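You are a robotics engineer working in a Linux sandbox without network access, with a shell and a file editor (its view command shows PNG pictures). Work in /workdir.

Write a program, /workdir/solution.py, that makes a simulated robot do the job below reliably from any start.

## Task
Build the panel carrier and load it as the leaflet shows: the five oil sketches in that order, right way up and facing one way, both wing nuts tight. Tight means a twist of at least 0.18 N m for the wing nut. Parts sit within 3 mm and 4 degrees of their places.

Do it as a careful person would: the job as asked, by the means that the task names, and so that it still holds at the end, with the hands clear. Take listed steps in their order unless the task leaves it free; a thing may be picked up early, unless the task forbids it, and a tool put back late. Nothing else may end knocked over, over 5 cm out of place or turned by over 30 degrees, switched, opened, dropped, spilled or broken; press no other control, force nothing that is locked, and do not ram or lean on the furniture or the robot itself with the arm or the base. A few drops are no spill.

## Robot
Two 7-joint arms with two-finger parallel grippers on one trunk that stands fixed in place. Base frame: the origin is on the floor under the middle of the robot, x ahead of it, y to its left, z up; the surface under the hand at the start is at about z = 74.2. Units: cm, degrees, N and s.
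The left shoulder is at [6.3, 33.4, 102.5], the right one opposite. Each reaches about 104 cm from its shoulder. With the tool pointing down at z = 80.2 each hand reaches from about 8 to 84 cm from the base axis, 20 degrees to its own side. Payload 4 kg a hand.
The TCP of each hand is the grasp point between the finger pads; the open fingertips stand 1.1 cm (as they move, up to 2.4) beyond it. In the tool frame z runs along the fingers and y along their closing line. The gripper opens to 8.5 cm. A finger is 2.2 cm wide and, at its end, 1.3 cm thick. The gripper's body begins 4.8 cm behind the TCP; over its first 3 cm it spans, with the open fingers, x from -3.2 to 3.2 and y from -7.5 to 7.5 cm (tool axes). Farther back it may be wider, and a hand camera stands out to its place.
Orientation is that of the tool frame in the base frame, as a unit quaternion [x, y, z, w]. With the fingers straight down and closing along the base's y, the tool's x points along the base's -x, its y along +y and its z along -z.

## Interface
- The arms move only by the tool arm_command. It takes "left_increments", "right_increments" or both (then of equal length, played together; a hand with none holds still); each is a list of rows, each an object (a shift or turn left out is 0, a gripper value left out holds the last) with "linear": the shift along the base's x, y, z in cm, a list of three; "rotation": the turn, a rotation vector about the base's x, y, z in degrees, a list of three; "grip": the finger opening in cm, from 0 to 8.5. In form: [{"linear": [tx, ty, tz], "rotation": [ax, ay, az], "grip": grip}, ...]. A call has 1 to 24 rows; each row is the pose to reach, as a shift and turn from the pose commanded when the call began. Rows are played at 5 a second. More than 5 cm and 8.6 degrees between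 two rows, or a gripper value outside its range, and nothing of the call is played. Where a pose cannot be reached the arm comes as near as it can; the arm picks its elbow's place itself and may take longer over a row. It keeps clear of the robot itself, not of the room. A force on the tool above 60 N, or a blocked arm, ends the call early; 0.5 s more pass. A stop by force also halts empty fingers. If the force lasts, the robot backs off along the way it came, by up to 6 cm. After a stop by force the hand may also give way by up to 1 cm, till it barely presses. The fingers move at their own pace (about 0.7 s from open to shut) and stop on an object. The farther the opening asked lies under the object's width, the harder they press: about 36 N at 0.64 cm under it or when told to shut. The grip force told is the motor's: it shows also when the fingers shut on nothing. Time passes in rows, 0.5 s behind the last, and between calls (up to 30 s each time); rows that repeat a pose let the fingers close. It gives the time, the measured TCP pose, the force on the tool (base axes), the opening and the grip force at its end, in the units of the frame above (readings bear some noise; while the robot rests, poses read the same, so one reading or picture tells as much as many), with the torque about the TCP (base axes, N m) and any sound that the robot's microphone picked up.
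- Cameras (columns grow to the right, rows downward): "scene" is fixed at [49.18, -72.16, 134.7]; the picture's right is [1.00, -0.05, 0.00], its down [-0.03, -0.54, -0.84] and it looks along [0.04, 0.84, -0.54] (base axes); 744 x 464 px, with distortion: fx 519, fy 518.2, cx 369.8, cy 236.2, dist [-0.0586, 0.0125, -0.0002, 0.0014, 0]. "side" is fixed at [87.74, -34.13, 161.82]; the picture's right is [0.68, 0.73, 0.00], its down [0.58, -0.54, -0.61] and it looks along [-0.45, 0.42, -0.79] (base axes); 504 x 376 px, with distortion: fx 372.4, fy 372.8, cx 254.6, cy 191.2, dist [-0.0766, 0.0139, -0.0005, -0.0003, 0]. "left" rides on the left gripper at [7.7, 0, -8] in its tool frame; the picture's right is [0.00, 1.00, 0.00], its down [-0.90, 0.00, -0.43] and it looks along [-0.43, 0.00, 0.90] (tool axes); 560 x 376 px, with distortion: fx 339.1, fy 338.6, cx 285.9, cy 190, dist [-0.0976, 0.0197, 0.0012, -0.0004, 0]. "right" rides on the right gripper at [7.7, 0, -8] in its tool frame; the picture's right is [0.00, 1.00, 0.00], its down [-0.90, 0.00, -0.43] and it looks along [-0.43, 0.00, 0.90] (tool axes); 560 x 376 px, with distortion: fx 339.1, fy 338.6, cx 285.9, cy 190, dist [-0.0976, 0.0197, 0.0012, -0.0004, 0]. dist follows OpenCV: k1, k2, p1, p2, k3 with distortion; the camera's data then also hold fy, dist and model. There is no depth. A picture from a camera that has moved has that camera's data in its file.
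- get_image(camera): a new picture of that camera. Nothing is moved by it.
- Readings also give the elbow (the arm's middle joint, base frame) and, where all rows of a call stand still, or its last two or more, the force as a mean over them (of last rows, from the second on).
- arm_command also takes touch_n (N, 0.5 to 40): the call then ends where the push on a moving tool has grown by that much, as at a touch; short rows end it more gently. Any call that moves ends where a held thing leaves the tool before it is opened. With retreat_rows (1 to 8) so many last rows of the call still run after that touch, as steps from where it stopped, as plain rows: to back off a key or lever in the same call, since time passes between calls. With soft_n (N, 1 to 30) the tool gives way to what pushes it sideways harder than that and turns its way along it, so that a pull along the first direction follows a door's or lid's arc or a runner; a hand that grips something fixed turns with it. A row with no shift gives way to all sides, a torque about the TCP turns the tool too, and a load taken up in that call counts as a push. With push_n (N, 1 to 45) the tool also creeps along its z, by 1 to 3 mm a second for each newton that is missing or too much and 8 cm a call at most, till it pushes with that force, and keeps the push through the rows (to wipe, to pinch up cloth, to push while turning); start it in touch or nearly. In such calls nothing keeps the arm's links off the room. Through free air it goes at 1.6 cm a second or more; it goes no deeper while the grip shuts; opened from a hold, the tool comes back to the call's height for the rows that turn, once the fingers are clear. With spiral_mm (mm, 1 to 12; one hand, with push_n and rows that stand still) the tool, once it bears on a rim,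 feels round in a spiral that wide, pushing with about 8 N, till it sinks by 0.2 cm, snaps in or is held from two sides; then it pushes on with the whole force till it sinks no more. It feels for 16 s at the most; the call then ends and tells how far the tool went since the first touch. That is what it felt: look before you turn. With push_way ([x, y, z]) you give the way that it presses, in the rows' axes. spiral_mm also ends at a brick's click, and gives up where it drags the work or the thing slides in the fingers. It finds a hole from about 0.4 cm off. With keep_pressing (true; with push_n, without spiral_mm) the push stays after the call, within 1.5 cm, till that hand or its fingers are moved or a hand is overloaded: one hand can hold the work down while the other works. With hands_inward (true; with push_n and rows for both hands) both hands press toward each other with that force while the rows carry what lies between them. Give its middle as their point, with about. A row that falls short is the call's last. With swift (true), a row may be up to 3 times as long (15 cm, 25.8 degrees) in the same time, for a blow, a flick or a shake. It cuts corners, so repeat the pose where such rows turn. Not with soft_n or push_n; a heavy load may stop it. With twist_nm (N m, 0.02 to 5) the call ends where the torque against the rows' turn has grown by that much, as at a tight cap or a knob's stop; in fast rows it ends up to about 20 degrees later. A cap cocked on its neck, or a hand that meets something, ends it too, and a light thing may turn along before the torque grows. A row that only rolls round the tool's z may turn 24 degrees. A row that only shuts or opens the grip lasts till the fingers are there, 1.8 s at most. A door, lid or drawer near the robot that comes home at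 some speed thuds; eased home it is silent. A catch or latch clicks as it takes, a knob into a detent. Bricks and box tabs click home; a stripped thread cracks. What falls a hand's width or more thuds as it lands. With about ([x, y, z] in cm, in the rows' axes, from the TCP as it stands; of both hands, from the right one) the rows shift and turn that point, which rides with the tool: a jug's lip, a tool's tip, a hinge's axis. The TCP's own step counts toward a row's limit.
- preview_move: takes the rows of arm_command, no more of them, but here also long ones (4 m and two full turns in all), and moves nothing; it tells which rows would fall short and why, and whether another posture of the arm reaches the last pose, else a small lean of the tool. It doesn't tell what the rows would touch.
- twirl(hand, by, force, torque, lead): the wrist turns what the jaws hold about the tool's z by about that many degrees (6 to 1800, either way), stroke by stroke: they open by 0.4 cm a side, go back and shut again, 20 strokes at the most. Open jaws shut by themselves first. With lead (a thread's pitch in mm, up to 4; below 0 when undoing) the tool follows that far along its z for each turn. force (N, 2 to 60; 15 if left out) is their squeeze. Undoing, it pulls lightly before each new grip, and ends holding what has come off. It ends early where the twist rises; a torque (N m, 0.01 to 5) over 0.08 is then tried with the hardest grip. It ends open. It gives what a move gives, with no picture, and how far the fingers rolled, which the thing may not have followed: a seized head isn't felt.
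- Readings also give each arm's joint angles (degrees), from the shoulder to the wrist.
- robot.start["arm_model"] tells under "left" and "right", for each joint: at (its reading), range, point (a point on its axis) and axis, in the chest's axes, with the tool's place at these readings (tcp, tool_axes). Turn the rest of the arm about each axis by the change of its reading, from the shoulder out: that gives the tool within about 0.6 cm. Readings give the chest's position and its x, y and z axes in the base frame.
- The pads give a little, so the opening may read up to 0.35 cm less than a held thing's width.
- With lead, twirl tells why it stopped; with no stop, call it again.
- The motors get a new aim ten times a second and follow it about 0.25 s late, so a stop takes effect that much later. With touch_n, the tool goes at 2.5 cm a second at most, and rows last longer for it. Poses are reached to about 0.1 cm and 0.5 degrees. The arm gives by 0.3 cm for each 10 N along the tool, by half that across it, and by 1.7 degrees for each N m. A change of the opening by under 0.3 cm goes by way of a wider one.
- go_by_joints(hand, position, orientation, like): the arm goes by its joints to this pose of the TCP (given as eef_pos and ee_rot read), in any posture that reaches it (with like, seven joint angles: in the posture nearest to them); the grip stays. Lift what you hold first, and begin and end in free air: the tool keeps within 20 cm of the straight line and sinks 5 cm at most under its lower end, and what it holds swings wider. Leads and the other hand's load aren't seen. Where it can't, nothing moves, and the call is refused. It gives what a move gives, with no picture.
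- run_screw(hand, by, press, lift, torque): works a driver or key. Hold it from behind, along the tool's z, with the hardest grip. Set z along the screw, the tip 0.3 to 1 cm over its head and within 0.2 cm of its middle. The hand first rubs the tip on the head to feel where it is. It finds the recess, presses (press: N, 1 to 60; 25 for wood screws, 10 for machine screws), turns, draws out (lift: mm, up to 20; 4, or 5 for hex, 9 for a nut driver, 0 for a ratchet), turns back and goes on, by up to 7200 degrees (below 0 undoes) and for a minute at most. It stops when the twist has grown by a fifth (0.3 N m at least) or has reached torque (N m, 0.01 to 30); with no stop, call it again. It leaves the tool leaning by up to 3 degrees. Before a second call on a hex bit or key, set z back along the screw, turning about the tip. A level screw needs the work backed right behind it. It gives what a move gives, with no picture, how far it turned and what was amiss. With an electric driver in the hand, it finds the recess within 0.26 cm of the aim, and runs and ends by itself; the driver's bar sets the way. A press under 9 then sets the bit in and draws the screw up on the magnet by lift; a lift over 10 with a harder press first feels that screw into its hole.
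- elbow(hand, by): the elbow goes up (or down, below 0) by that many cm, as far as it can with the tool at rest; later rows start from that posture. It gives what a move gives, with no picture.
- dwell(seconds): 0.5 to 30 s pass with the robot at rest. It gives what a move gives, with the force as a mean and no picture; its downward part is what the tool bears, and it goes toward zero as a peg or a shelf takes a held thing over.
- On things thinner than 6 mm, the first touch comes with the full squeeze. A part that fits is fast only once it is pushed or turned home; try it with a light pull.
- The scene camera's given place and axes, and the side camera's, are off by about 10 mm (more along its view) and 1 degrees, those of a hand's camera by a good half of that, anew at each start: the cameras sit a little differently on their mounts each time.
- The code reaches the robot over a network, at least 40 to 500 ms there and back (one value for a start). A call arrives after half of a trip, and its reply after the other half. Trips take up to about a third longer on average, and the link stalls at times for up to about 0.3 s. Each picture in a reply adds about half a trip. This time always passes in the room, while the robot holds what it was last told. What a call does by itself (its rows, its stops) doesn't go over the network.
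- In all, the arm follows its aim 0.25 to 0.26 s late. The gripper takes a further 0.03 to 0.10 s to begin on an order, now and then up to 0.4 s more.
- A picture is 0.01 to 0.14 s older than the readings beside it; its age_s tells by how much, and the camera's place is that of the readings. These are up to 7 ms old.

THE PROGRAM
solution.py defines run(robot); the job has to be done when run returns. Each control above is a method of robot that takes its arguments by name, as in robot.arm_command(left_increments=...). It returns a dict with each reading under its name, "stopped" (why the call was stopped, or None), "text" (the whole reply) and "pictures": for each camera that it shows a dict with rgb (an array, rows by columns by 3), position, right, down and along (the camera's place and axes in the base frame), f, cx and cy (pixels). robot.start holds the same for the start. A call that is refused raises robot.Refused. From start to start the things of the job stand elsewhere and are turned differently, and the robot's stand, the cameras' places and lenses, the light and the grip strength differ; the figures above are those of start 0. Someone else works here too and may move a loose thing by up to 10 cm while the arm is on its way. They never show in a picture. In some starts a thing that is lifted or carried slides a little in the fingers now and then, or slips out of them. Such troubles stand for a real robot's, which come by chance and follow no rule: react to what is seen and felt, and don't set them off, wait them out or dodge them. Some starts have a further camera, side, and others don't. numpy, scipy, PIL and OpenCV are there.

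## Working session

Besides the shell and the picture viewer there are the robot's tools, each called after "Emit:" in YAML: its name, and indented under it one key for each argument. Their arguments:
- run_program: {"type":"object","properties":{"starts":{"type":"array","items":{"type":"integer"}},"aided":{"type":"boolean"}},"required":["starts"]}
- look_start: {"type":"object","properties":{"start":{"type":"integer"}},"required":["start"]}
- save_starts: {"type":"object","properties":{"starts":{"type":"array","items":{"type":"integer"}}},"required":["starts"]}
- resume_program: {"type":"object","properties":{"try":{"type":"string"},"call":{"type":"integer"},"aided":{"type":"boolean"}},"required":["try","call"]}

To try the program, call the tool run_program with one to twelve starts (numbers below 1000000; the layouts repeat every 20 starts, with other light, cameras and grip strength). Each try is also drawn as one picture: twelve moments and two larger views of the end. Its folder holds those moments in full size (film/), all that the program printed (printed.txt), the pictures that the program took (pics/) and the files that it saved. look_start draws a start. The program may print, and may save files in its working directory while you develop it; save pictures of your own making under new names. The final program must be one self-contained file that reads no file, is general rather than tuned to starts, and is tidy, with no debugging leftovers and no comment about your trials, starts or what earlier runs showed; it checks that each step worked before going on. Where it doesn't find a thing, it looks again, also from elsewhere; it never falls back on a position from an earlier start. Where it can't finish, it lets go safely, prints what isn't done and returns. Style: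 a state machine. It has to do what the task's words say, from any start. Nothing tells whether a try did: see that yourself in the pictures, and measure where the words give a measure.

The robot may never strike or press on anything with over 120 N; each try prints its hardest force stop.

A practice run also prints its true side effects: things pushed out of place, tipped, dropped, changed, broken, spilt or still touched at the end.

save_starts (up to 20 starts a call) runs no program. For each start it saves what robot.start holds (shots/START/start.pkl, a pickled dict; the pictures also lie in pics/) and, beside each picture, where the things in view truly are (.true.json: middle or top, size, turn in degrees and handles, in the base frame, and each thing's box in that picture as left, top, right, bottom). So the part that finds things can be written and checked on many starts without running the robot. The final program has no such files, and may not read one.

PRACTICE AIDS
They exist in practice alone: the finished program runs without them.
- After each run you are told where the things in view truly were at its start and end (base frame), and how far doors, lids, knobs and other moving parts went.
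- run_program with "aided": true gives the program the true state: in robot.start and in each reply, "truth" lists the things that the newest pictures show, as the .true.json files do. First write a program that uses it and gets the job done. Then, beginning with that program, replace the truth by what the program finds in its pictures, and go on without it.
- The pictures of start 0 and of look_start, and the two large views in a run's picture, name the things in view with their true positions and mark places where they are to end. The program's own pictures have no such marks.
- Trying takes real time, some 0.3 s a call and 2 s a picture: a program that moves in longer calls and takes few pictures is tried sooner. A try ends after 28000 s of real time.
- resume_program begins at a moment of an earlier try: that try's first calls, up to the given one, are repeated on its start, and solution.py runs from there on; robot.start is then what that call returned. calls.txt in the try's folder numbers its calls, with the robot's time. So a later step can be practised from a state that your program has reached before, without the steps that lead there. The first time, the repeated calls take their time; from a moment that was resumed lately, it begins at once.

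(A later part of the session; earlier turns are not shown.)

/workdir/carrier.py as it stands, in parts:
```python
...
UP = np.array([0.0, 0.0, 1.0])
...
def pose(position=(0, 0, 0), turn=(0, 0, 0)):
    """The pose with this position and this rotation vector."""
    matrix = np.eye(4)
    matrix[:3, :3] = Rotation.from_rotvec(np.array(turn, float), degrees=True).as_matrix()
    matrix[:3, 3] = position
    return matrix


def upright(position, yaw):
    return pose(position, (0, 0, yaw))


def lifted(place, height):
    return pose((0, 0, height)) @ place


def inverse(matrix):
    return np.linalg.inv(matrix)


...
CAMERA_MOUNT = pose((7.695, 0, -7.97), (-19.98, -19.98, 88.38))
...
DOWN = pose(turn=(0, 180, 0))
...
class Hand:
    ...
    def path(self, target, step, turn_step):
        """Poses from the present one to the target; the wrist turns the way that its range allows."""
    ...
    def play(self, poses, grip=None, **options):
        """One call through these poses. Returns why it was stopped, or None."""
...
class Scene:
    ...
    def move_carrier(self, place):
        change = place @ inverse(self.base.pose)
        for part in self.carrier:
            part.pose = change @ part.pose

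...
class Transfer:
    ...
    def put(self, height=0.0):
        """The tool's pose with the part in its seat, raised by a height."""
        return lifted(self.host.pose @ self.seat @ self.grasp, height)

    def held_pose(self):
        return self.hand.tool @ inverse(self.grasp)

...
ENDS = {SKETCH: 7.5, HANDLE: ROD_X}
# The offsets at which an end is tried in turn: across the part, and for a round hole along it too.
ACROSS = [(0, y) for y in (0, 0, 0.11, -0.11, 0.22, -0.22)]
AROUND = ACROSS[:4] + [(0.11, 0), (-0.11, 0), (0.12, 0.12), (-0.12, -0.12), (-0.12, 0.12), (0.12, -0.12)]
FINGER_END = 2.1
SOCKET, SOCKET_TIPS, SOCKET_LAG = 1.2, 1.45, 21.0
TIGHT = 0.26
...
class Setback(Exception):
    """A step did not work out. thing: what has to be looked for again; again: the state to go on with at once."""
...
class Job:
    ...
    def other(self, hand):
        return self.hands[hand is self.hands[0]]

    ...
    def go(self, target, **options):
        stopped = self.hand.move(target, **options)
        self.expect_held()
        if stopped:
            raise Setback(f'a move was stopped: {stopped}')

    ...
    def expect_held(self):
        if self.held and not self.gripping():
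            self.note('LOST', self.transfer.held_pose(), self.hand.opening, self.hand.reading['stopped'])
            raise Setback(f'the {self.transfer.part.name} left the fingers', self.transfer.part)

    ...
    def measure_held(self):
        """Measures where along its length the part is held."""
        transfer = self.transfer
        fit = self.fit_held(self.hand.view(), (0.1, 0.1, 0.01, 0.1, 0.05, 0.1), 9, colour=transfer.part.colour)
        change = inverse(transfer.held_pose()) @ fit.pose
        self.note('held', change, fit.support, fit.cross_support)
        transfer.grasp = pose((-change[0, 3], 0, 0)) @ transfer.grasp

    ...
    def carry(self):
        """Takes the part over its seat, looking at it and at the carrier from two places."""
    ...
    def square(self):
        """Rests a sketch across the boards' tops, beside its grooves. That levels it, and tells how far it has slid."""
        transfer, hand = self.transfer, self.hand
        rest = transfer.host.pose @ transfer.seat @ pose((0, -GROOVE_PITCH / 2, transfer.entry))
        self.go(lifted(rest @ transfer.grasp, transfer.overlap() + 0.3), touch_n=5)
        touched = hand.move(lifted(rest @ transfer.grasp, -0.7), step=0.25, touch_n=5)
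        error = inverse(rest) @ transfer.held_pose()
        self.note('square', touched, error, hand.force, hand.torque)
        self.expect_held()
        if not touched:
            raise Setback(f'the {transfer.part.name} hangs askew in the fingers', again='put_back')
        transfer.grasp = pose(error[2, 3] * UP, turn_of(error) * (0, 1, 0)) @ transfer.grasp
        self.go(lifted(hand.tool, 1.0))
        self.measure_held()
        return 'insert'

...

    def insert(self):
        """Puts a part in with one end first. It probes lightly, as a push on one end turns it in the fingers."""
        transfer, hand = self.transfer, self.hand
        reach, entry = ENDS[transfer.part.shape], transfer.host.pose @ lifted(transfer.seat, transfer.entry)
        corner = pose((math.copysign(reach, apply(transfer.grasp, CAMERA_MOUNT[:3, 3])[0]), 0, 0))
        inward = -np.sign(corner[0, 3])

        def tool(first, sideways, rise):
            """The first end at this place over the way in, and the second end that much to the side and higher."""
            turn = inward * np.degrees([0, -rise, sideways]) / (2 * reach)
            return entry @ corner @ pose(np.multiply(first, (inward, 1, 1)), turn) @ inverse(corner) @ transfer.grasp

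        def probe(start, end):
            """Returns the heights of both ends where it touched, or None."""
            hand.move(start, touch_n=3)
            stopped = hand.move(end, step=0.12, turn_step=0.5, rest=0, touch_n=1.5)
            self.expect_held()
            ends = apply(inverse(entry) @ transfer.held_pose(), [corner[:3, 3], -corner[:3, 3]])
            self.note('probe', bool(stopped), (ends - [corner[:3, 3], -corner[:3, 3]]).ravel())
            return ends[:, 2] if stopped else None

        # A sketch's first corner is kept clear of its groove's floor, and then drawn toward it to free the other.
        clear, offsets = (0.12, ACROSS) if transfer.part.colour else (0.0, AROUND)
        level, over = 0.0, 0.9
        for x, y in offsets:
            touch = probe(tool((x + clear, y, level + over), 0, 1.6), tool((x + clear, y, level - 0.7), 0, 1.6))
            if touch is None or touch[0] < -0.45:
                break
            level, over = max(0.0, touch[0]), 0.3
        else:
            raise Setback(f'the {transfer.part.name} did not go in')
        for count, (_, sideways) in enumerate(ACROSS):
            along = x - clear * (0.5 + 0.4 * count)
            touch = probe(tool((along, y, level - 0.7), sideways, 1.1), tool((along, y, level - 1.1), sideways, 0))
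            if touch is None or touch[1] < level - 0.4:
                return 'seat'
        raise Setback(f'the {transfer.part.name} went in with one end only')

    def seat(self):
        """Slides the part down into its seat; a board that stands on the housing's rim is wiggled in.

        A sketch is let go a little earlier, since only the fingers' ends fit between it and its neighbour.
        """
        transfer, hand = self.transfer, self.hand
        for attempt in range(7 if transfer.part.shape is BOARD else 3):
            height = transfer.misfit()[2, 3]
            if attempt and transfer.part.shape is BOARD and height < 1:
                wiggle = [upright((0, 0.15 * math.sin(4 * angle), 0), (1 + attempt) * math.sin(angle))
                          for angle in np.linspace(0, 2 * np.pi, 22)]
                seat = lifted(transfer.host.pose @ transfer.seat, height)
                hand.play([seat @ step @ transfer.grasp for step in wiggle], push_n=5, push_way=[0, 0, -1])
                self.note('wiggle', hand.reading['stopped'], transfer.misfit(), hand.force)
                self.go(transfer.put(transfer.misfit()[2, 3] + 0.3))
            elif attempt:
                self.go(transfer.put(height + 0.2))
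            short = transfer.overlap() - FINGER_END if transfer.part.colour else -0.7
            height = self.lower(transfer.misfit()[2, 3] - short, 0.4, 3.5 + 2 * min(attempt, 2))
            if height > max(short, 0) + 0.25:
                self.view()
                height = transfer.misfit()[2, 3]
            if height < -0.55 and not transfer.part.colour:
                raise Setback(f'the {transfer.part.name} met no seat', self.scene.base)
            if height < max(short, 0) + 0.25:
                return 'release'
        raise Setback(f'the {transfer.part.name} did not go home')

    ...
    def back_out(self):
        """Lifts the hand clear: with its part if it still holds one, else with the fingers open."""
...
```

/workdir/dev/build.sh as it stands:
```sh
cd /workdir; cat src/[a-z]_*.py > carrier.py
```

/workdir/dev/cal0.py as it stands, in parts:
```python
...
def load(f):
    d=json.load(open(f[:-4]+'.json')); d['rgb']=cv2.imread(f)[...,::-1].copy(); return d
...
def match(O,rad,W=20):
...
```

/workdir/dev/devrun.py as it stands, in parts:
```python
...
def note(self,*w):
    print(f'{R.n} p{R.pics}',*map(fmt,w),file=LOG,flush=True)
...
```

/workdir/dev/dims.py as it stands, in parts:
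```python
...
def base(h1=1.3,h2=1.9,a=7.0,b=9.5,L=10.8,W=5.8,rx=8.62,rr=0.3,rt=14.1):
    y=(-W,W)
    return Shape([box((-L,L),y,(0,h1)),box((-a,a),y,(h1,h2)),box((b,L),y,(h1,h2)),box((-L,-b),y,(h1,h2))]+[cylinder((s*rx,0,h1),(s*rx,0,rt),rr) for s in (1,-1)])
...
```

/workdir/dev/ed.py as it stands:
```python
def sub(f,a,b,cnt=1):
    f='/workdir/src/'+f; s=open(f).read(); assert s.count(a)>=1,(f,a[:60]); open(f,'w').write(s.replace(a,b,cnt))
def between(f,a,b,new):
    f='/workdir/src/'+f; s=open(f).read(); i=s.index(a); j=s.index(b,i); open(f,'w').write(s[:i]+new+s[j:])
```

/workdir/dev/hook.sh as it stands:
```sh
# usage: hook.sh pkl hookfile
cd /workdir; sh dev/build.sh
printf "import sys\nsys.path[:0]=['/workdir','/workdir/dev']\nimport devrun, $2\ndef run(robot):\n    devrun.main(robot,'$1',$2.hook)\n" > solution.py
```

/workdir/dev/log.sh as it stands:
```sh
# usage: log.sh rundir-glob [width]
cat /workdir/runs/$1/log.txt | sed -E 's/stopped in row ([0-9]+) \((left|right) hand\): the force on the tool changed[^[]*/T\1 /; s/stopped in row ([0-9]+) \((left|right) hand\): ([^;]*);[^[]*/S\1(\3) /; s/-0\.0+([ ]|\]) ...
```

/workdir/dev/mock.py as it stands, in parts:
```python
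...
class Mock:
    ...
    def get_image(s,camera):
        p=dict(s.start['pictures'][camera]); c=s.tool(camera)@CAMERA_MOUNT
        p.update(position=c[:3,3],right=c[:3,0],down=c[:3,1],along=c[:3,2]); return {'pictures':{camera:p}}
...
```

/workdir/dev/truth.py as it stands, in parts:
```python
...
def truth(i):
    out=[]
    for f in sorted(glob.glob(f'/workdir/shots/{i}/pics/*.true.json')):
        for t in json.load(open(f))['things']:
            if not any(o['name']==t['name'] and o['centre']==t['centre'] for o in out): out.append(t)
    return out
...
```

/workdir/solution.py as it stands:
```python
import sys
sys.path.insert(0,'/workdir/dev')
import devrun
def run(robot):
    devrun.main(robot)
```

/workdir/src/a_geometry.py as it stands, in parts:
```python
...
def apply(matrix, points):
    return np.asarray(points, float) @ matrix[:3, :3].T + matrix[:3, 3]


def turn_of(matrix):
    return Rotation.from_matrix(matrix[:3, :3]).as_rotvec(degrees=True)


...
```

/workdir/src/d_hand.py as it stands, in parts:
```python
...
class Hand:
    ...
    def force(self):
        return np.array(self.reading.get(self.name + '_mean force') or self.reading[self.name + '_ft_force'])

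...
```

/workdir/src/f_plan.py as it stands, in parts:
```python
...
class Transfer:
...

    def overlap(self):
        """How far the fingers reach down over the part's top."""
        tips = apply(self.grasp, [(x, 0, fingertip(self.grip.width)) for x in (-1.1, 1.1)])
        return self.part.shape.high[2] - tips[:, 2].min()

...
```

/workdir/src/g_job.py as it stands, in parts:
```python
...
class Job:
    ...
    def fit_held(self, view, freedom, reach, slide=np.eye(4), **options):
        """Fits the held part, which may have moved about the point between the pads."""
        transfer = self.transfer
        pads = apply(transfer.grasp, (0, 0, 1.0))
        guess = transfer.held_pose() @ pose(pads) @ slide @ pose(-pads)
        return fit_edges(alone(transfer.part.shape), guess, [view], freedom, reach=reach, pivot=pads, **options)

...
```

```bash
cd /workdir; python - <<'EOF'
import re,glob
for d in sorted(glob.glob('runs/030_*')):
    out=[];cur=None
    for l in open(d+'/log.txt'):
        w=l.split()
        if w[2]=='transfer': part=w[3]+'/'+w[4][0]
        if w[2]=='square': sq=re.findall(r'\[([^|\]]*)\|',l)[0].split()[2]
        if w[2]=='held': held=w[3][1:]+','+w[4]
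        if w[2]=='==' and w[3]=='insert': cur=[f'{w[0]} {part} z{sq} h{held}:']; out.append(cur)
        if w[2]=='probe':
            v=[float(x) for x in re.findall(r'-?\d+\.\d*',l.split('[')[1])]
            cur.append(w[3][0]+('' if w[3]=='False' else f'({v[0]:.2f},{v[1]:.2f},{v[2]:.1f};{v[4]:.2f},{v[5]:.1f})').replace('0.','.'))
        if w[2]=='lower' and cur is not None and 'seat' in state: cur.append('L'+re.findall(r'\[([^|\]]*)\|',l)[0].split()[2])
        if w[2]=='==': state=w[3]
    print(d); [print('  ',' '.join(c)[:260]) for c in out]
EOF
sh dev/log.sh 030_start20 300 | grep FELL
```

```text
runs/030_start20
   98 purple/l z0.33 h-0.01,-0.05: F F L1.04
   129 blue/r z0.11 h0.06,0.02: T(.18,.05,-.2;-.06,1.4) F T(-.08,.09,-.7;.04,-.0) T(-.11,.04,-.8;.11,-.1) T(-.19,-.04,-.7;.02,.1) T(-.23,-.01,-.8;-.09,.1) T(-.35,-.05,-.7;.20,-.0) T(-.35,.00,-.7;-.23,-.0)
   155 blue/r z0.29 h0.03,0.00: F F L0.93
   184 green/r z0.05 h0.08,-0.00: F F L1.02
   213 yellow/r z0.53 h-0.10,0.01: F F L0.72
   242 red/r z0.09 h0.03,0.03: F T(-.06,.00,-.8;.06,.1) T(-.10,-.02,-.7;.04,-.0) T(-.09,-.01,-.7;.02,.1) F L1.19
   277 handle/l z0.09 h-0.08,0.08: T(.05,-.03,-.2;-.08,1.4) F T(-.01,.06,-.9;.03,-.3) T(-.08,.00,-.7;.01,-.2) F L0.05
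runs/030_start22
   105 purple/r z0.11 h-0.02,-0.08: F F L1.15
   134 blue/r z0.09 h-0.07,-0.03: T(-.11,.04,-.1;.03,1.5) F T(.06,-.01,-.9;-.03,-.3) T(.05,.05,-.7;.07,.2) T(.11,.01,-.8;.09,.0) T(.25,-.04,-.7;-.14,.3) T(.29,-.00,-.7;.26,.1) T(.29,-.02,-.7;-.24,.3)
   160 blue/r z0.10 h-0.10,-0.02: F T(.11,.01,-.9;.07,-.4) T(.11,-.04,-.8;-.11,-.2) T(.11,-.03,-.7;.06,.2) T(.23,.05,-.7;-.01,.1) T(.36,-.02,-.7;.16,.3) T(.36,.00,-.7;-.18,.0)
   184 blue/r z0.15 h-0.03,-0.05: F F L0.93
   213 green/r z0.10 h-0.02,-0.07: F T(.08,.02,-.8;.00,.2) T(.09,-.03,-.8;.01,-.1) T(.08,-.03,-.8;.05,-.2) T(.12,-.05,-.8;-.03,-.1) T(.12,.02,-.7;.24,.2) T(.10,.04,-.9;-.07,.1)
   237 green/r z0.05 h-0.02,-0.07: F F L1.25
   265 yellow/r z3.12 h0.10,-0.03: F F L-0.04
   294 red/r z0.15 h-0.03,-0.03: T(-.05,-.01,-.2;.06,1.4) F T(.04,.02,-.7;.05,.2) T(.08,-.01,-.8;-.04,-.2) F L1.05
   328 handle/l z0.15 h-0.00,-0.07: F T(.03,.06,-.7;.05,-.2) F L0.05
runs/030_start23
   116 purple/r z0.11 h0.02,-0.01: F F L1.23
   143 blue/r z0.12 h-0.04,-0.10: F F L1.23
   171 green/r z0.13 h-0.06,-0.08: F F L1.21
   199 yellow/r z0.04 h0.01,-0.04: F F L1.20
   226 red/r z0.11 h0.01,-0.09: F F L1.06
   254 handle/l z0.11 h-0.02,0.02: T(-.05,.01,-.7;-.06,1.0) T(-.04,.02,-.9;-.03,-.1) T(-.05,.03,-.9;.03,-.7) L0.16
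runs/030_start24
   101 purple/r z0.12 h0.01,-0.00: F T(-.07,.07,-.9;.12,.0) T(-.13,.06,-1.0;-.02,-.9) L1.77 L1.26
   134 blue/r z0.09 h0.05,0.00: F T(-.11,.09,-1.2;.06,-1.1) L1.44
   161 green/r z0.12 h0.02,0.00: F T(-.11,.09,-1.0;.11,-.7) L6.00 L0.96
   192 yellow/r z0.13 h-0.02,0.02: F T(-.10,-.02,-.8;-.03,-.2) T(-.10,.09,-.7;.11,.1) T(-.12,.00,-.8;.02,.0) T(-.18,-.08,-.8;-.12,-.4) T(-.22,.00,-.7;.23,.3) T(-.38,-.06,-.8;-.26,-.1)
   217 yellow/r z0.00 h0.05,0.01: F F L1.39
   245 red/r z0.10 h0.01,-0.01: T(.14,.10,-.1;.11,1.5) F F L1.11
   274 handle/l z0.10 h0.02,0.02: F T(-.04,.02,-.8;.05,-.2) T(-.04,.03,-.7;-.04,.2) T(-.02,-.10,-.7;.08,.2) T(-.03,.01,-.7;-.10,.3) T(-.06,.02,-.7;.20,-.1) T(.07,.05,-.8;-.23,-.1)
   294 handle/l z0.10 h0.02,0.02: F F L-0.13
runs/030_start25
   102 purple/r z0.09 h0.03,0.03: F T(-.06,.14,-.9;.05,-.2) T(-.07,-.03,-.7;.03,.3) T(-.11,-.07,-.7;-.03,.2) T(-.19,.04,-.8;.08,.0) F L1.24
   138 blue/r z0.09 h0.05,0.03: F T(-.07,-.01,-.7;.01,.2) T(-.06,-.00,-.7;.01,.3) T(-.14,-.02,-.6;.10,.3) T(-.22,.11,-.8;-.01,-.1) T(-.31,-.08,-.8;.13,.3) T(-.32,-.06,-.8;-.22,.1)
   162 blue/r z0.08 h0.01,0.03: F F L1.14
   201 green/r z0.12 h0.01,0.02: F F L1.13
   229 yellow/r z0.13 h-0.00,0.04: F T(-.08,-.00,-1.1;.02,-.7) L3.56 L1.20
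   265 red/r z0.09 h-0.00,0.03: T(.15,.02,-.2;.05,1.5) T(.12,.03,-.1;.04,1.5) T(.15,.09,-.0;.09,1.6) F F L1.12
   299 handle/l z0.09 h0.01,0.01: T(.03,-.01,-.2;-.05,1.4) F T(.03,.00,-.7;.11,.2) T(-.09,-.02,-.7;-.08,-.1) T(.02,-.01,-1.1;.19,-1.1) L0.11
runs/030_start26
   129 purple/r z0.11 h-0.05,-0.05: T(-.14,-.05,-.1;-.03,1.5) T(-.11,-.04,-.1;-.02,1.5) F T(.05,.13,-.8;.03,.0) T(.08,.09,-.8;.15,.3) T(.17,.12,-.8;.15,-.0) F L1.23
   167 blue/r z0.15 h-0.03,-0.05: F T(.05,.01,-.8;.02,-.2) T(.08,.00,-.8;.02,.2) T(.22,.07,-.7;.13,.3) T(.24,-.01,-.8;-.08,-.1) T(.27,-.05,-.9;.12,-.4) T(.30,-.00,-.7;-.20,.3)
   191 blue/r z-0.01 h-0.04,-0.04: F T(.09,.06,-.7;.08,.3) T(.12,-.04,-.7;-.02,.4) T(.16,.00,-.7;.07,.3) T(.18,-.01,-.8;-.01,-.1) T(.25,-.00,-.7;.15,.3) T(.25,-.01,-.8;-.20,-.2)
   215 blue/r z-0.02 h-0.03,-0.05: F T(.05,-.00,-.7;.01,.3) T(.10,.02,-1.1;.01,-1.1) L5.40 L1.14
   248 green/r z0.10 h-0.02,-0.04: T(-.12,-.05,-.1;-.04,1.6) F F L1.17
   278 yellow/r z0.13 h-0.00,-0.05: F F L1.14
   306 red/r z0.15 h-0.02,-0.04: F F L1.27
   351 handle/l z0.15 h0.01,-0.00: F T(-.00,.05,-.8;.03,.1) T(.03,-.01,-1.1;.00,-1.1) L0.13
406 p78 FELL SHORT [62.57 5.48 95.28 | -100.3 149.4 0] [60.76 9.01 96.27 | 113.5 -139.6 0.3] 67.15 94.18 [175.5, -65.7, 90.8, 59.2, 68.4, 101.3, 45.1] angles: [-77.5, 6.9, -42.2, 91.4, 4.9, 84.1, 10.2]
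```

```bash
cd /workdir/dev; cat > yerr2.py <<'EOF'
from lv import *
import re
rows=[]
for d in sorted(sum([glob.glob(f'/workdir/runs/{a}_*') for a in sys.argv[1:]],[])):
    tag=d.split('/')[-1]
    T={p:t for n,p,t in map(json.loads,open(d+'/truth.jsonl'))}
    L=open(d+'/log.txt').readlines()
    for i,l in enumerate(L):
        m=re.match(r'(\d+) p(\d+) == (insert)',l)
        if not m: continue
        call,p=int(m[1]),int(m[2]); job=load(f'{d}/s{call:04d}_insert.pkl')[0]; t=job.transfer
        if not t.part.colour or p not in T: continue
        pr=''.join(x.split()[3][0] for x in itertools.takewhile(lambda x:'probe' in x,L[i+1:]))
        tr=T[p]; s=[x for x in tr if t.part.name in x['name']]; bo=[x for x in tr if 'board' in x['name']]
        if not s or len(bo)<2: continue
        B=job.scene.base.pose; inward=-np.sign(apply(t.grasp,CAMERA_MOUNT[:3,3])[0])
        bb=sorted([(np.array(x['centre'])-B[:3,3])@B[:3,:3] for x in bo],key=lambda b:b[0]*inward)
        es=(np.array(s[0]['centre'])-apply(t.held_pose(),5*UP))@B[:3,:3]
        e1=es-bb[0]-[8.22*inward,0,0]; e2=es-bb[1]+[8.22*inward,0,0]
        rows.append((pr,e1[0]*inward,e2[0]*inward,e1[1],e2[1],es[2],tag[4:],t.part.name,round(turn_of(t.grasp@DOWN)[1])))
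for r in sorted(rows,key=lambda r:len(r[0].lstrip('T'))): print('%-9s x1 %5.2f x2 %5.2f  y1 %5.2f y2 %5.2f z %5.2f %s %s %s'%r)
EOF
python yerr2.py 030
```

```text
FF        x1  0.06 x2  0.09  y1  0.00 y2  0.02 z  0.15 start20 purple 0
FF        x1  0.01 x2 -0.05  y1 -0.04 y2 -0.04 z  0.18 start20 blue -5
FF        x1 -0.07 x2 -0.03  y1  0.03 y2 -0.08 z  0.13 start20 green -5
FF        x1  0.00 x2  0.04  y1  0.04 y2 -0.04 z  0.20 start20 yellow -5
FF        x1 -0.03 x2 -0.02  y1 -0.03 y2 -0.07 z  0.14 start22 purple 0
FF        x1 -0.19 x2 -0.08  y1  0.05 y2 -0.02 z  0.46 start22 blue 0
FF        x1 -0.03 x2 -0.02  y1 -0.05 y2 -0.10 z  0.20 start22 green 0
FF        x1  0.03 x2  0.04  y1 -0.02 y2 -0.07 z  0.10 start22 yellow 0
FF        x1  0.07 x2  0.03  y1  0.00 y2 -0.04 z  0.11 start23 purple 0
FF        x1 -0.07 x2 -0.03  y1  0.07 y2 -0.00 z  0.12 start23 blue 0
FF        x1 -0.11 x2 -0.00  y1 -0.05 y2 -0.02 z  0.11 start23 green 0
FF        x1 -0.07 x2  0.04  y1  0.09 y2  0.02 z  0.14 start23 yellow 0
FF        x1 -0.03 x2  0.08  y1  0.12 y2  0.07 z  0.17 start23 red 0
FT        x1 -0.02 x2 -0.08  y1  0.06 y2  0.04 z  0.16 start24 blue -5
FT        x1 -0.06 x2 -0.02  y1 -0.07 y2 -0.02 z  0.17 start24 green -5
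FF        x1 -0.08 x2 -0.05  y1 -0.11 y2 -0.06 z  0.18 start24 yellow -4
TFF       x1 -0.06 x2 -0.02  y1 -0.03 y2 -0.04 z  0.14 start24 red -5
FF        x1 -0.10 x2 -0.04  y1 -0.01 y2  0.02 z  0.19 start25 blue -5
FF        x1 -0.04 x2  0.02  y1 -0.09 y2 -0.00 z  0.15 start25 green -5
FT        x1 -0.13 x2 -0.07  y1 -0.01 y2  0.06 z  0.18 start25 yellow -5
TTTFF     x1 -0.12 x2 -0.01  y1  0.06 y2  0.10 z  0.14 start25 red -5
TFF       x1 -0.07 x2 -0.01  y1 -0.12 y2 -0.01 z  0.10 start26 green 0
FF        x1 -0.07 x2 -0.02  y1 -0.14 y2 -0.05 z  0.15 start26 yellow 0
FF        x1 -0.07 x2 -0.02  y1 -0.02 y2  0.06 z  0.17 start26 red 0
FTT       x1 -0.08 x2 -0.04  y1  0.05 y2  0.00 z  0.18 start24 purple -5
FTT       x1 -0.09 x2 -0.05  y1  0.01 y2  0.01 z  0.12 start26 blue 0
TFTTF     x1 -0.13 x2 -0.12  y1 -0.01 y2 -0.05 z  0.13 start22 red 0
FTTTF     x1 -0.01 x2  0.03  y1  0.07 y2 -0.03 z  0.22 start20 red -5
TTFTTTF   x1 -0.00 x2  0.04  y1 -0.11 y2 -0.11 z  0.09 start26 purple 0
FTTTTF    x1 -0.09 x2 -0.07  y1  0.00 y2  0.08 z  0.11 start25 purple -5
TFTTTTTT  x1 -0.12 x2 -0.10  y1 -0.05 y2 -0.08 z  0.19 start20 blue -5
TFTTTTTT  x1 -0.05 x2 -0.03  y1  0.09 y2  0.01 z  0.18 start22 blue 0
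FTTTTTT   x1 -0.10 x2  0.01  y1  0.02 y2 -0.06 z  0.22 start22 blue 0
FTTTTTT   x1 -0.06 x2 -0.05  y1 -0.06 y2 -0.09 z  0.12 start22 green 0
FTTTTTT   x1 -0.09 x2  0.05  y1 -0.09 y2  0.01 z  0.18 start24 yellow -5
FTTTTTT   x1 -0.06 x2 -0.02  y1 -0.03 y2  0.05 z  0.14 start25 blue -5
FTTTTTT   x1 -0.06 x2 -0.02  y1  0.06 y2 -0.01 z  0.18 start26 blue 0
FTTTTTT   x1 -0.06 x2 -0.02  y1  0.05 y2  0.05 z  0.13 start26 blue 0
```

```bash
cd /workdir/dev; cat > /tmp/e1.py <<'EOF'
import sys; sys.path.insert(0,'/workdir/dev')
from ed import *
G='g_job.py'
between(G,"    def insert(self):","    def seat(self):",'''    def insert(self):
        """Eases a part in, one end after the other: each end sinks slowly while it swings to and fro over its way in."""
        transfer, hand = self.transfer, self.hand
        reach, entry = ENDS[transfer.part.shape], transfer.host.pose @ lifted(transfer.seat, transfer.entry)
        corner = pose((math.copysign(reach, apply(transfer.grasp, CAMERA_MOUNT[:3, 3])[0]), 0, 0))
        inward = -np.sign(corner[0, 3])

        def tool(first, second):
            """The first end at this (inward, across, up) from its way in, and the second at this (across, up)."""
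            turn = inward * np.degrees([0, first[2] - second[1], second[0] - first[1]]) / (2 * reach)
            return entry @ corner @ pose(np.multiply(first, (inward, 1, 1)), turn) @ inverse(corner) @ transfer.grasp

        # A sketch's first corner is kept clear of its groove's floor, and then drawn toward it to free the other.
        clear, circling = (0.12, 0.0) if transfer.part.colour else (0.0, 0.7)
        share = np.linspace(0, 1, 24)
        swing = SWING * np.sin(6 * np.pi * share) * np.minimum(1, 4 * (1 - share))
        along = circling * SWING * np.sin(10 * np.pi * share) * np.minimum(1, 4 * (1 - share))
        sinking = 0.1 - 0.65 * share
        stages = [[tool((clear, 0, 0.2), (0, 1.0))] * 3,
                  [tool((clear + x, y, z), (y, z + 0.8)) for x, y, z in zip(along, swing, sinking)],
                  [tool((x - clear, 0, -0.65), (y, z)) for x, y, z in zip(along / 2, swing, sinking)],
                  [tool((0, 0, z), (0, z)) for z in (-0.65, -0.8, -0.95, -1.1, -1.1, -1.1)]]
        torques = []
        for poses in stages:
            stopped = hand.play(poses, touch_n=12)
            self.expect_held()
            torques.append(-inward * hand.torque @ entry[:3, 1])
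            self.note('stage', stopped, inverse(entry) @ transfer.held_pose(), hand.force @ entry[:3, :3], hand.torque @ entry[:3, :3], torques[-1] - torques[0])
            if stopped:
                raise Setback(f'the {transfer.part.name} did not go in')
        if abs(torques[-1] - torques[0]) > 0.08:
            raise Setback(f'the {transfer.part.name} went in with one end only')
        return 'seat'

''')
between(G,"# The offsets at which an end is tried in turn","FINGER_END","SWING = 0.2\n")
sub(G,"pose(error[2, 3] * UP, turn_of(error) * (0, 1, 0))","pose((error[2, 3] - GIVE_WAY) * UP, turn_of(error) * (0, 1, 0))")
sub(G,"FINGER_END = 2.1\n","FINGER_END, GIVE_WAY = 2.1, 0.12\n")
sub(G,"self.go(lifted(hand.tool, 1.0))\n        self.measure_held()","self.go(transfer.put(transfer.entry + 0.8))\n        self.measure_held()")
EOF
python /tmp/e1.py; cat > h_ins.py <<'EOF'
from carrier import *
import devrun
ERR=[(0,0,0),(0,0,0),(.1,0,0),(-.1,0,0),(0,.15,0),(0,-.15,0),(0,0,1),(0,0,-1),(.1,.1,.7),(-.1,-.1,.7),(0,.25,0),(0,.2,-1.5),(.2,0,0),(-.2,0,0),(0,.2,1.5),(0,0,0)]
def hook(job,state):
    for e in ERR:
        t=job.transfer; sc=job.scene
        try:
            job.carry()
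            sc.move_carrier(sc.base.pose@upright((e[0],e[1],0),e[2]))
            if t.part.colour: job.square()
            res=job.insert()
        except Setback as s: res=str(s)
        tr=job.robot.get_image(camera=job.hand.name)['truth']
        x=[x for x in tr if t.part.name in x['name']]; b=[x for x in tr if 'base' in x['name']]
        job.note('RESULT',e,res,x and (x[0]['tilt'],x[0]['centre'][2]),b and (b[0]['centre'],b[0]['yaw']))
        job.back_out()
        if x and x[0]['tilt']>2:
            s='put_back'
            while s!='carry':
                try: s=getattr(job,s)()
                except Setback as z: job.note('SETBACK',s,z); job.missing=z.thing; s=z.again or 'recover'
EOF
ls ../runs/030_start26/*.pkl | sed -n '22,34p' | xargs -n1 basename | tr '\n' ' '; sh hook.sh /workdir/runs/030_start26/s0156_carry.pkl h_ins; timeout 300 python -u mock.py 0.0 5 | cut -c1-300 | tail -2
```

```text
s0119_lift.pkl s0120_carry.pkl s0125_square.pkl s0129_insert.pkl s0143_seat.pkl s0145_release.pkl s0147_check.pkl s0148_choose.pkl s0148_pick.pkl s0157_lift.pkl s0158_carry.pkl s0163_square.pkl s0167_insert.pkl The carrier is built and loaded, and both nuts are tight.
5 296 {'survey': 1, 'choose': 11, 'pick': 10, 'lift': 10, 'carry': 10, 'thread_board': 2, 'seat': 8, 'release': 8, 'check': 8, 'square': 5, 'insert': 6, 'start_nut': 2, 'straddle': 4, 'stroke': 12, 'finish': 1}
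```

```bash
cd /workdir/dev; sh hook.sh /workdir/runs/030_start26/s0158_carry.pkl h_ins; sed -n '156,160p' ../runs/030_start26/calls.txt | cut -c1-150
```

```text
156 333.4 s arm_command
157 333.4 s get_image
158 337.3 s arm_command
159 338.5 s arm_command
160 343.4 s arm_command
```

Emit:
resume_program:
  try: "030_start26"
  call: 158
  aided: true

```text
start 26: the program ran to its end; ended at 1073 s after 354 calls; force stops 0; side effects: sketch blue is still touched; picture: runs/031_start26/film.png
truly, at the start (base frame, cm): carrier base middle [32.6, -14.5, 81.3], turned -96.0 degrees; grooved end board middle [33.8, 11.5, 79.6], turned 92.0 degrees; grooved end board middle [38.2, 22.1, 79.6], turned -84.0 degrees; purple oil sketch middle [34.9, -39.5, 79.8], turned -70.0 degrees; blue oil sketch middle [45.5, -35.8, 79.8], turned -70.0 degrees; green oil sketch middle [29.7, -41.4, 79.8], turned -70.0 degrees; yellow oil sketch middle [50.7, -33.9, 79.8], turned -70.0 degrees; red oil sketch middle [40.2, -37.6, 79.8], turned -70.0 degrees; carrying handle middle [60.3, 4.1, 76.7], turned -96.0 degrees; wing nut middle [48.3, -10.2, 75.3], turned 124.0 degrees; wing nut middle [53.3, -20.0, 75.3], turned -76.0 degrees; slotted drying stand middle [40.2, -37.6, 75.4], turned -70.0 degrees; leaflet middle [76.0, -7.2, 87.5], turned -92.0 degrees
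truly, at the end (base frame, cm): carrier base middle [32.4, -14.3, 81.3], turned -97.0 degrees; grooved end board middle [33.5, -6.2, 81.0], turned 82.0 degrees; grooved end board middle [31.3, -22.4, 81.0], turned -97.0 degrees; purple oil sketch middle [28.5, -13.8, 81.0], turned 82.0 degrees; blue oil sketch middle [30.4, -14.0, 97.3], turned 82.0 degrees; green oil sketch middle [29.6, -41.4, 79.8], turned -70.0 degrees; yellow oil sketch middle [50.7, -33.9, 79.8], turned -70.0 degrees; red oil sketch middle [40.2, -37.6, 79.8], turned -70.0 degrees; carrying handle middle [60.3, 4.1, 76.7], turned -96.0 degrees; wing nut middle [48.3, -10.2, 75.3], turned 124.0 degrees; wing nut middle [53.3, -20.0, 75.3], turned -76.0 degrees; slotted drying stand middle [40.2, -37.6, 75.4], turned -70.0 degrees
```

```bash
cd /workdir; cat > dev/insres.py <<'EOF'
import re,sys
cur=[]
for l in open(f'/workdir/runs/{sys.argv[1]}/log.txt'):
    w=l.split()
    if len(w)<3: print(l.rstrip()); continue
    if w[2]=='square': cur.append('sq'+re.findall(r'\[([^|\]]*)\|',l)[0].split()[2])
    if w[2]=='stage':
        b=re.findall(r'\[([^\]]*)\]',l); f=[float(x) for x in b[-2].split()]; cur.append(('S' if w[3]!='None' else '')+'f(%.1f %.1f %.1f)t%s'%(*f,w[-1]))
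    if w[2]=='RESULT': print(' '.join(w[3:])[:110].replace('went in with one end only','ONE'),'|',' '.join(cur[:1]+cur[2:])); cur=[]
    if w[2]=='SETBACK': print(l.rstrip())
EOF
python dev/insres.py 031_start26
```

```text
(0 0 0) the blue ONE (11 90.20) ([32.4, -14.3, 81.3] -97.00) | sq1.40 f(-1.6 0.3 2.6)t-0.15 f(-0.5 0.5 0.1)t-0.05 f(-2.0 0.2 3.6)t-0.16
(0 0 0) seat (0 90.20) ([32.4, -14.3, 81.3] -97.00) | sq0.13 f(0.3 -0.1 -0.1)t-0.02 f(-0.6 -0.5 -0.2)t-0.03 f(-0.2 0.1 -0.6)t-0.04
(0.10 0 0) the blue ONE (8 90.40) ([32.4, -14.3, 81.3] -97.00) | sq0.10 f(-1.2 0.2 3.6)t-0.13 f(-0.3 0.3 -0.3)t0.03 f(-0.8 0.1 2.9)t-0.13
(-0.10 0 0) seat (0 90.20) ([32.4, -14.3, 81.3] -97.00) | sq0.17 f(0.4 -0.8 0.4)t0.01 f(1.3 0.3 -0.4)t-0.00 f(0.1 0.2 -0.3)t-0.00
(0 0.15 0) seat (0 90.10) ([32.4, -14.3, 81.3] -97.00) | sq0.12 f(-0.2 -0.2 -1.3)t0.03 f(-0.7 0.6 -0.1)t0.08 f(-0.2 -0.5 -0.1)t0.05
(0 -0.15 0) seat (0 90.30) ([32.4, -14.3, 81.3] -97.00) | sq0.11 f(-0.0 0.1 0.2)t-0.01 f(-0.4 1.2 -1.1)t-0.00 f(0.1 0.2 -0.4)t0.03
(0 0 1) seat (0 90.10) ([32.4, -14.3, 81.3] -97.00) | sq0.09 f(0.2 -0.3 0.1)t0.06 f(-0.2 -0.4 -0.9)t0.09 f(-0.1 0.7 -0.2)t0.05
(0 0 -1) seat (0 90.10) ([32.4, -14.3, 81.3] -97.00) | sq0.16 f(0.5 0.1 0.1)t-0.01 f(-0.2 -0.5 -0.7)t-0.05 f(0.3 0.2 -0.5)t-0.01
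(0.10 0.10 0.70) the blue ONE (8 90.40) ([32.4, -14.3, 81.3] -97.00) | sq0.13 f(-1.0 -0.1 3.6)t-0.09 f(0.0 -0.1 1.2)t-0.05 f(-2.0 -0.2 3.1)t-0.12
(-0.10 -0.10 0.70) seat (0 90.20) ([32.4, -14.3, 81.3] -97.00) | sq0.15 f(-0.4 -0.2 -0.8)t0.03 f(-0.7 0.0 -0.2)t0.02 f(0.0 0.2 -0.2)t0.04
(0 0.25 0) the blue ONE (2 90.20) ([32.4, -14.3, 81.3] -97.00) | sq0.10 f(-0.4 -0.2 -0.6)t0.01 f(0.1 -1.9 -1.2)t-0.04 f(1.3 -1.9 -0.2)t-0.10
(0 0.20 -1.50) the blue ONE (9 90.40) ([32.4, -14.3, 81.3] -97.00) | sq0.06 f(-0.3 0.1 -0.1)t0.01 f(0.5 1.1 3.3)t0.11 f(3.0 0.4 3.9)t0.12
(0.20 0 0) the blue ONE (8 90.40) ([32.4, -14.3, 81.3] -97.00) | sq0.13 f(-1.1 0.7 3.1)t-0.19 f(-0.2 -0.2 -0.3)t-0.10 f(-2.4 0.3 3.5)t-0.14
(-0.20 0 0) seat (0 90.20) ([32.4, -14.3, 81.3] -97.00) | sq0.09 f(-1.2 -1.0 -0.2)t-0.01 f(0.6 0.6 -0.2)t0.03 f(0.0 0.1 -0.3)t-0.05
(0 0.20 1.50) the blue ONE (8 90.40) ([32.4, -14.3, 81.3] -97.00) | sq0.13 f(-1.1 0.8 3.0)t-0.12 f(0.4 0.6 -0.4)t0.02 f(-2.4 0.2 3.9)t-0.12
(0 0 0) seat (0 90.20) ([32.4, -14.3, 81.3] -97.00) | sq0.11 f(-0.9 -1.0 -0.2)t0.06 f(-0.7 -0.9 0.4)t0.10 f(0.0 0.2 -0.5)t0.04
```

```bash
cd /workdir/dev; cat > /tmp/e1.py <<'EOF'
import sys; sys.path.insert(0,'/workdir/dev')
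from ed import *
G='g_job.py'
between(G,"        # A sketch's first corner is kept clear of its groove's floor","    def seat(self):",'''        share = np.linspace(0, 1, 22)
        width = SWING * np.minimum(1, 4 * (1 - share))
        along, across, sinking = width * np.sin(10 * np.pi * share), width * np.sin(6 * np.pi * share), 0.1 - 0.65 * share
        if transfer.part.colour:
            # The first corner is kept clear of its groove's floor, and then drawn toward it to free the other.
            first, second = np.full_like(share, 0.28), np.full_like(share, -0.12)
        else:
            first, second = 0.6 * along, 0.3 * along
        stopped = hand.play([tool((first[0], 0, 0.2), (0, 1.0))] * 4, touch_n=4)
        free = hand.force[2]
        for end, poses in ((inward, [tool((x, y, z), (y, z + 0.8)) for x, y, z in zip(first, across, sinking)]),
                           (-inward, [tool((x, 0, -0.65), (y, z)) for x, y, z in zip(second, across, sinking)])):
            stopped = stopped or hand.play(poses + poses[-1:] * 2, touch_n=12)
            self.note('stage', stopped, inverse(entry) @ transfer.held_pose(), hand.force @ entry[:3, :3], hand.torque @ entry[:3, :3], hand.force[2] - free)
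            self.expect_held()
            if stopped:
                raise Setback(f'the {transfer.part.name} met something')
            if hand.force[2] - free > 1.8:
                transfer.pivot(end * math.degrees(0.5 / reach))
                raise Setback(f'an end of the {transfer.part.name} did not go in')
        return 'seat'

''')
sub(G,"SWING = 0.2\n","SWING = 0.26\n")
sub('f_plan.py',"    def overlap(self):",'''    def pads(self):
        """The point between the pads, in the part's frame."""
        return apply(self.grasp, (0, 0, 1.0))

    def pivot(self, angle):
        """Takes it that the part has turned between the pads, about its y axis."""
        self.grasp = pose(self.pads(), (0, -angle, 0)) @ pose(-self.pads()) @ self.grasp

    def overlap(self):''')
sub(G,"        pads = apply(transfer.grasp, (0, 0, 1.0))\n","        pads = transfer.pads()\n")
EOF
python /tmp/e1.py; sed -i 's/cur\[:1\]+cur\[2:\]/cur/' insres.py; sed -i 's/if x and x\[0\]\[.tilt.\]>2:/if "askew" in res:/; s/^ERR=.*/ERR=[(0,0,0),(.1,0,0),(-.1,0,0),(0,.2,0),(0,-.2,0),(0,0,1.5),(0,0,-1.5),(.15,.1,.7),(-.15,-.1,.7),(0,.3,0),(0,0,0),(0,.25,-2),(0,0,0),(.25,0,0),(-.25,0,0),(0,.25,2),(0,0,0)]/' h_ins.py; sh hook.sh /workdir/runs/030_start26/s0158_carry.pkl h_ins; timeout 300 python -u mock.py 0.0 5 | cut -c1-300 | tail -1
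```

```text
5 295 {'survey': 1, 'choose': 11, 'pick': 10, 'lift': 10, 'carry': 10, 'thread_board': 2, 'seat': 8, 'release': 8, 'check': 8, 'square': 5, 'insert': 6, 'start_nut': 2, 'straddle': 4, 'stroke': 12, 'finish': 1}
```

Emit:
resume_program:
  try: "030_start26"
  call: 158
  aided: true

```text
start 26: the program ran to its end; ended at 711 s after 230 calls; force stops 0; side effects: sketch blue is still touched; picture: runs/032_start26/film.png
truly, at the start (base frame, cm): carrier base middle [32.6, -14.5, 81.3], turned -96.0 degrees; grooved end board middle [33.8, 11.5, 79.6], turned 92.0 degrees; grooved end board middle [38.2, 22.1, 79.6], turned -84.0 degrees; purple oil sketch middle [34.9, -39.5, 79.8], turned -70.0 degrees; blue oil sketch middle [45.5, -35.8, 79.8], turned -70.0 degrees; green oil sketch middle [29.7, -41.4, 79.8], turned -70.0 degrees; yellow oil sketch middle [50.7, -33.9, 79.8], turned -70.0 degrees; red oil sketch middle [40.2, -37.6, 79.8], turned -70.0 degrees; carrying handle middle [60.3, 4.1, 76.7], turned -96.0 degrees; wing nut middle [48.3, -10.2, 75.3], turned 124.0 degrees; wing nut middle [53.3, -20.0, 75.3], turned -76.0 degrees; slotted drying stand middle [40.2, -37.6, 75.4], turned -70.0 degrees; leaflet middle [76.0, -7.2, 87.5], turned -92.0 degrees
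truly, at the end (base frame, cm): carrier base middle [32.4, -14.3, 81.3], turned -97.0 degrees; grooved end board middle [33.6, -6.2, 81.0], turned 82.0 degrees; grooved end board middle [31.4, -22.4, 81.0], turned -97.0 degrees; purple oil sketch middle [28.5, -13.9, 81.0], turned 83.0 degrees; blue oil sketch middle [30.7, -13.5, 96.1], turned 83.0 degrees; green oil sketch middle [29.7, -41.4, 79.8], turned -70.0 degrees; yellow oil sketch middle [50.7, -33.9, 79.8], turned -70.0 degrees; red oil sketch middle [40.2, -37.6, 79.8], turned -70.0 degrees; carrying handle middle [60.3, 4.1, 76.7], turned -96.0 degrees; wing nut middle [48.3, -10.2, 75.3], turned 124.0 degrees; wing nut middle [53.3, -20.0, 75.3], turned -76.0 degrees; slotted drying stand middle [40.2, -37.6, 75.4], turned -70.0 degrees
```

```bash
cd /workdir; python dev/insres.py 032_start26
```

```text
(0 0 0) an end of the blue did not go in (4 90.90) ([32.4, -14.3, 81.3] -97.00) | sq1.30 f(-1.8 0.2 3.5)t3.89
(0.10 0 0) an end of the blue did not go in (5 90.80) ([32.4, -14.3, 81.3] -97.00) | sq0.01 f(-1.8 0.5 3.4)t3.23
(-0.10 0 0) an end of the blue did not go in (6 90.70) ([32.4, -14.3, 81.3] -97.00) | sq-0.08 f(-1.4 0.1 2.9)t3.29
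(0 0.20 0) an end of the blue did not go in (6 90.70) ([32.4, -14.3, 81.3] -97.00) | sq0.06 f(-1.5 -0.2 3.0)t3.30
(0 -0.20 0) an end of the blue did not go in (7 90.50) ([32.4, -14.3, 81.3] -97.00) | sq-0.14 f(-2.4 0.4 3.5)t3.92
(0 0 1.50) an end of the blue did not go in (9 90.40) ([32.4, -14.3, 81.3] -97.00) | sq-0.10 f(-2.2 0.3 3.6)t3.85
(0 0 -1.50) an end of the blue did not go in (10 90.20) ([32.4, -14.3, 81.3] -97.00) | sq-0.12 f(-1.9 1.3 3.4)t3.67
(0.15 0.10 0.70) an end of the blue did not go in (12 90.10) ([32.4, -14.3, 81.3] -97.00) | sq-0.16 f(-2.0 -0.5 2.8)t3.26
(-0.15 -0.10 0.70) an end of the blue did not go in (12 90.00) ([32.4, -14.3, 81.3] -97.00) | sq-0.14 f(-1.1 0.2 2.4)t2.76
(0 0.30 0) an end of the blue did not go in (12 90.10) ([32.4, -14.3, 81.3] -97.00) | sq0.03 f(-0.2 -0.9 1.6)t2.07
(0 0 0) an end of the blue did not go in (13 90.00) ([32.4, -14.3, 81.3] -97.00) | sq-0.03 f(-1.3 0.3 2.8)t3.42
(0 0.25 -2) an end of the blue did not go in (14 89.90) ([32.4, -14.3, 81.3] -97.00) | sq-0.08 f(-2.2 0.7 3.4)t4.00
(0 0 0) the blue met something (13 90.00) ([32.4, -14.3, 81.3] -97.00) | sq-0.16 Sf(-4.6 1.0 11.9)t12.22
(0.25 0 0) the blue met something (13 90.00) ([32.4, -14.3, 81.3] -97.00) | sq0.19 Sf(-0.1 -0.1 2.0)t2.24
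(-0.25 0 0) an end of the blue did not go in (13 89.90) ([32.4, -14.3, 81.3] -97.00) | sq0.03 f(-2.1 0.5 8.6)t8.83
(0 0.25 2) the blue met something (10 90.40) ([32.4, -14.3, 81.3] -97.00) | sq0.40 Sf(-0.0 -0.7 2.1)t2.50
(0 0 0) an end of the blue did not go in (10 90.20) ([32.4, -14.3, 81.3] -97.00) | sq0.16 f(-1.8 0.7 10.2)t10.32
```

```bash
cd /workdir; sh dev/log.sh 032_start26 170 | sed -n '2,22p'; python - <<'EOF'
import json
for n,p,t in list(map(json.loads,open('/workdir/runs/032_start26/truth.jsonl')))[:8]:
    print(n,[(x['name'][:5],x['centre'],x['tilt'],x['foot_top_z']) for x in t if 'blue' in x['name'] or 'board' in x['name']][1:])
EOF
```

```text
158 p0 resume diff [0.02 0 0.02 | 0.2 -0.3 0]
158 p0 == carry t=0 real=3
161 p1 carrier [0.13 0.17 -0.05 | 0 0.0 -1.0] 0.76 0.86
163 p2 carrier [-0.01 -0.02 0.02 | 0 0.0 0] 0.81 0.87
163 p2 == square t=347 real=12
165 p2 square T12 [-0.03 -0.02 1.30 | 0 -0.1 -0.1] [ 0.1  0.4 -0.3] [0.01 0.01 0.  ]
167 p3 held [0.29 -0.06 0 | 0 0 0] 0.50 0.20
167 p3 == insert t=353 real=18
169 p3 stage None [-0.24 0.01 0.03 | -0.1 2.8 -0.1] [-1.82  0.24  3.55] [ 0.03 -0.16  0.  ] 3.89
170 p4 RESULT (0 0 0) an end of the blue did not go in (4 90.90) ([32.4, -14.3, 81.3] -97.00)
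172 p4 == carry t=362 real=29
174 p5 carrier [0.02 0.02 -0.02 | 0 0 0.1] 0.74 0.83
176 p6 carrier [-0.01 0 0.02 | 0 0.0 0] 0.79 0.88
176 p6 == square t=367 real=35
178 p6 square T12 [-0.05 0.05 0.01 | 0.1 -0.2 0] [-0.3  0.5 -0.9] [-0.01  0.   -0.02]
180 p7 held [-0.06 -0.06 0 | 0 0 0] 0.72 0.20
180 p7 == insert t=374 real=42
182 p7 stage None [-0.25 0.05 -0.05 | 0.1 2.8 0.3] [-1.77  0.51  3.38] [ 0.02 -0.07  0.  ] 3.23
183 p8 RESULT (0.10 0 0) an end of the blue did not go in (5 90.80) ([32.4, -14.3, 81.3] -97.00)
185 p8 == carry t=383 real=51
187 p9 carrier [-0.10 -0.03 -0.02 | 0 0 0] 0.74 0.85
161 [('groov', [31.4, -22.5, 81.0], 0, [75.5, 86.4]), ('blue ', [34.2, -19.0, 95.5], 3, [90.2, 100.9])]
163 [('groov', [31.4, -22.5, 81.0], 0, [75.5, 86.4]), ('blue ', [30.3, -15.4, 93.4], 3, [88.0, 98.8])]
167 [('groov', [31.4, -22.5, 81.0], 0, [75.5, 86.4]), ('blue ', [30.7, -13.3, 91.7], 6, [85.9, 97.4])]
170 [('groov', [31.4, -22.5, 81.0], 0, [75.5, 86.4]), ('blue ', [30.6, -13.5, 90.9], 4, [85.3, 96.4])]
174 [('groov', [31.4, -22.5, 81.0], 0, [75.5, 86.4]), ('blue ', [33.8, -19.2, 96.8], 3, [91.3, 102.2])]
176 [('groov', [31.4, -22.5, 81.0], 0, [75.5, 86.4]), ('blue ', [30.3, -15.8, 93.6], 3, [88.2, 99.0])]
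180 [('groov', [31.4, -22.5, 81.0], 0, [75.5, 86.4]), ('blue ', [30.5, -13.6, 91.6], 5, [86.0, 97.2])]
183 [('groov', [31.4, -22.5, 81.0], 0, [75.5, 86.4]), ('blue ', [30.5, -13.4, 90.8], 5, [85.1, 96.4])]
```

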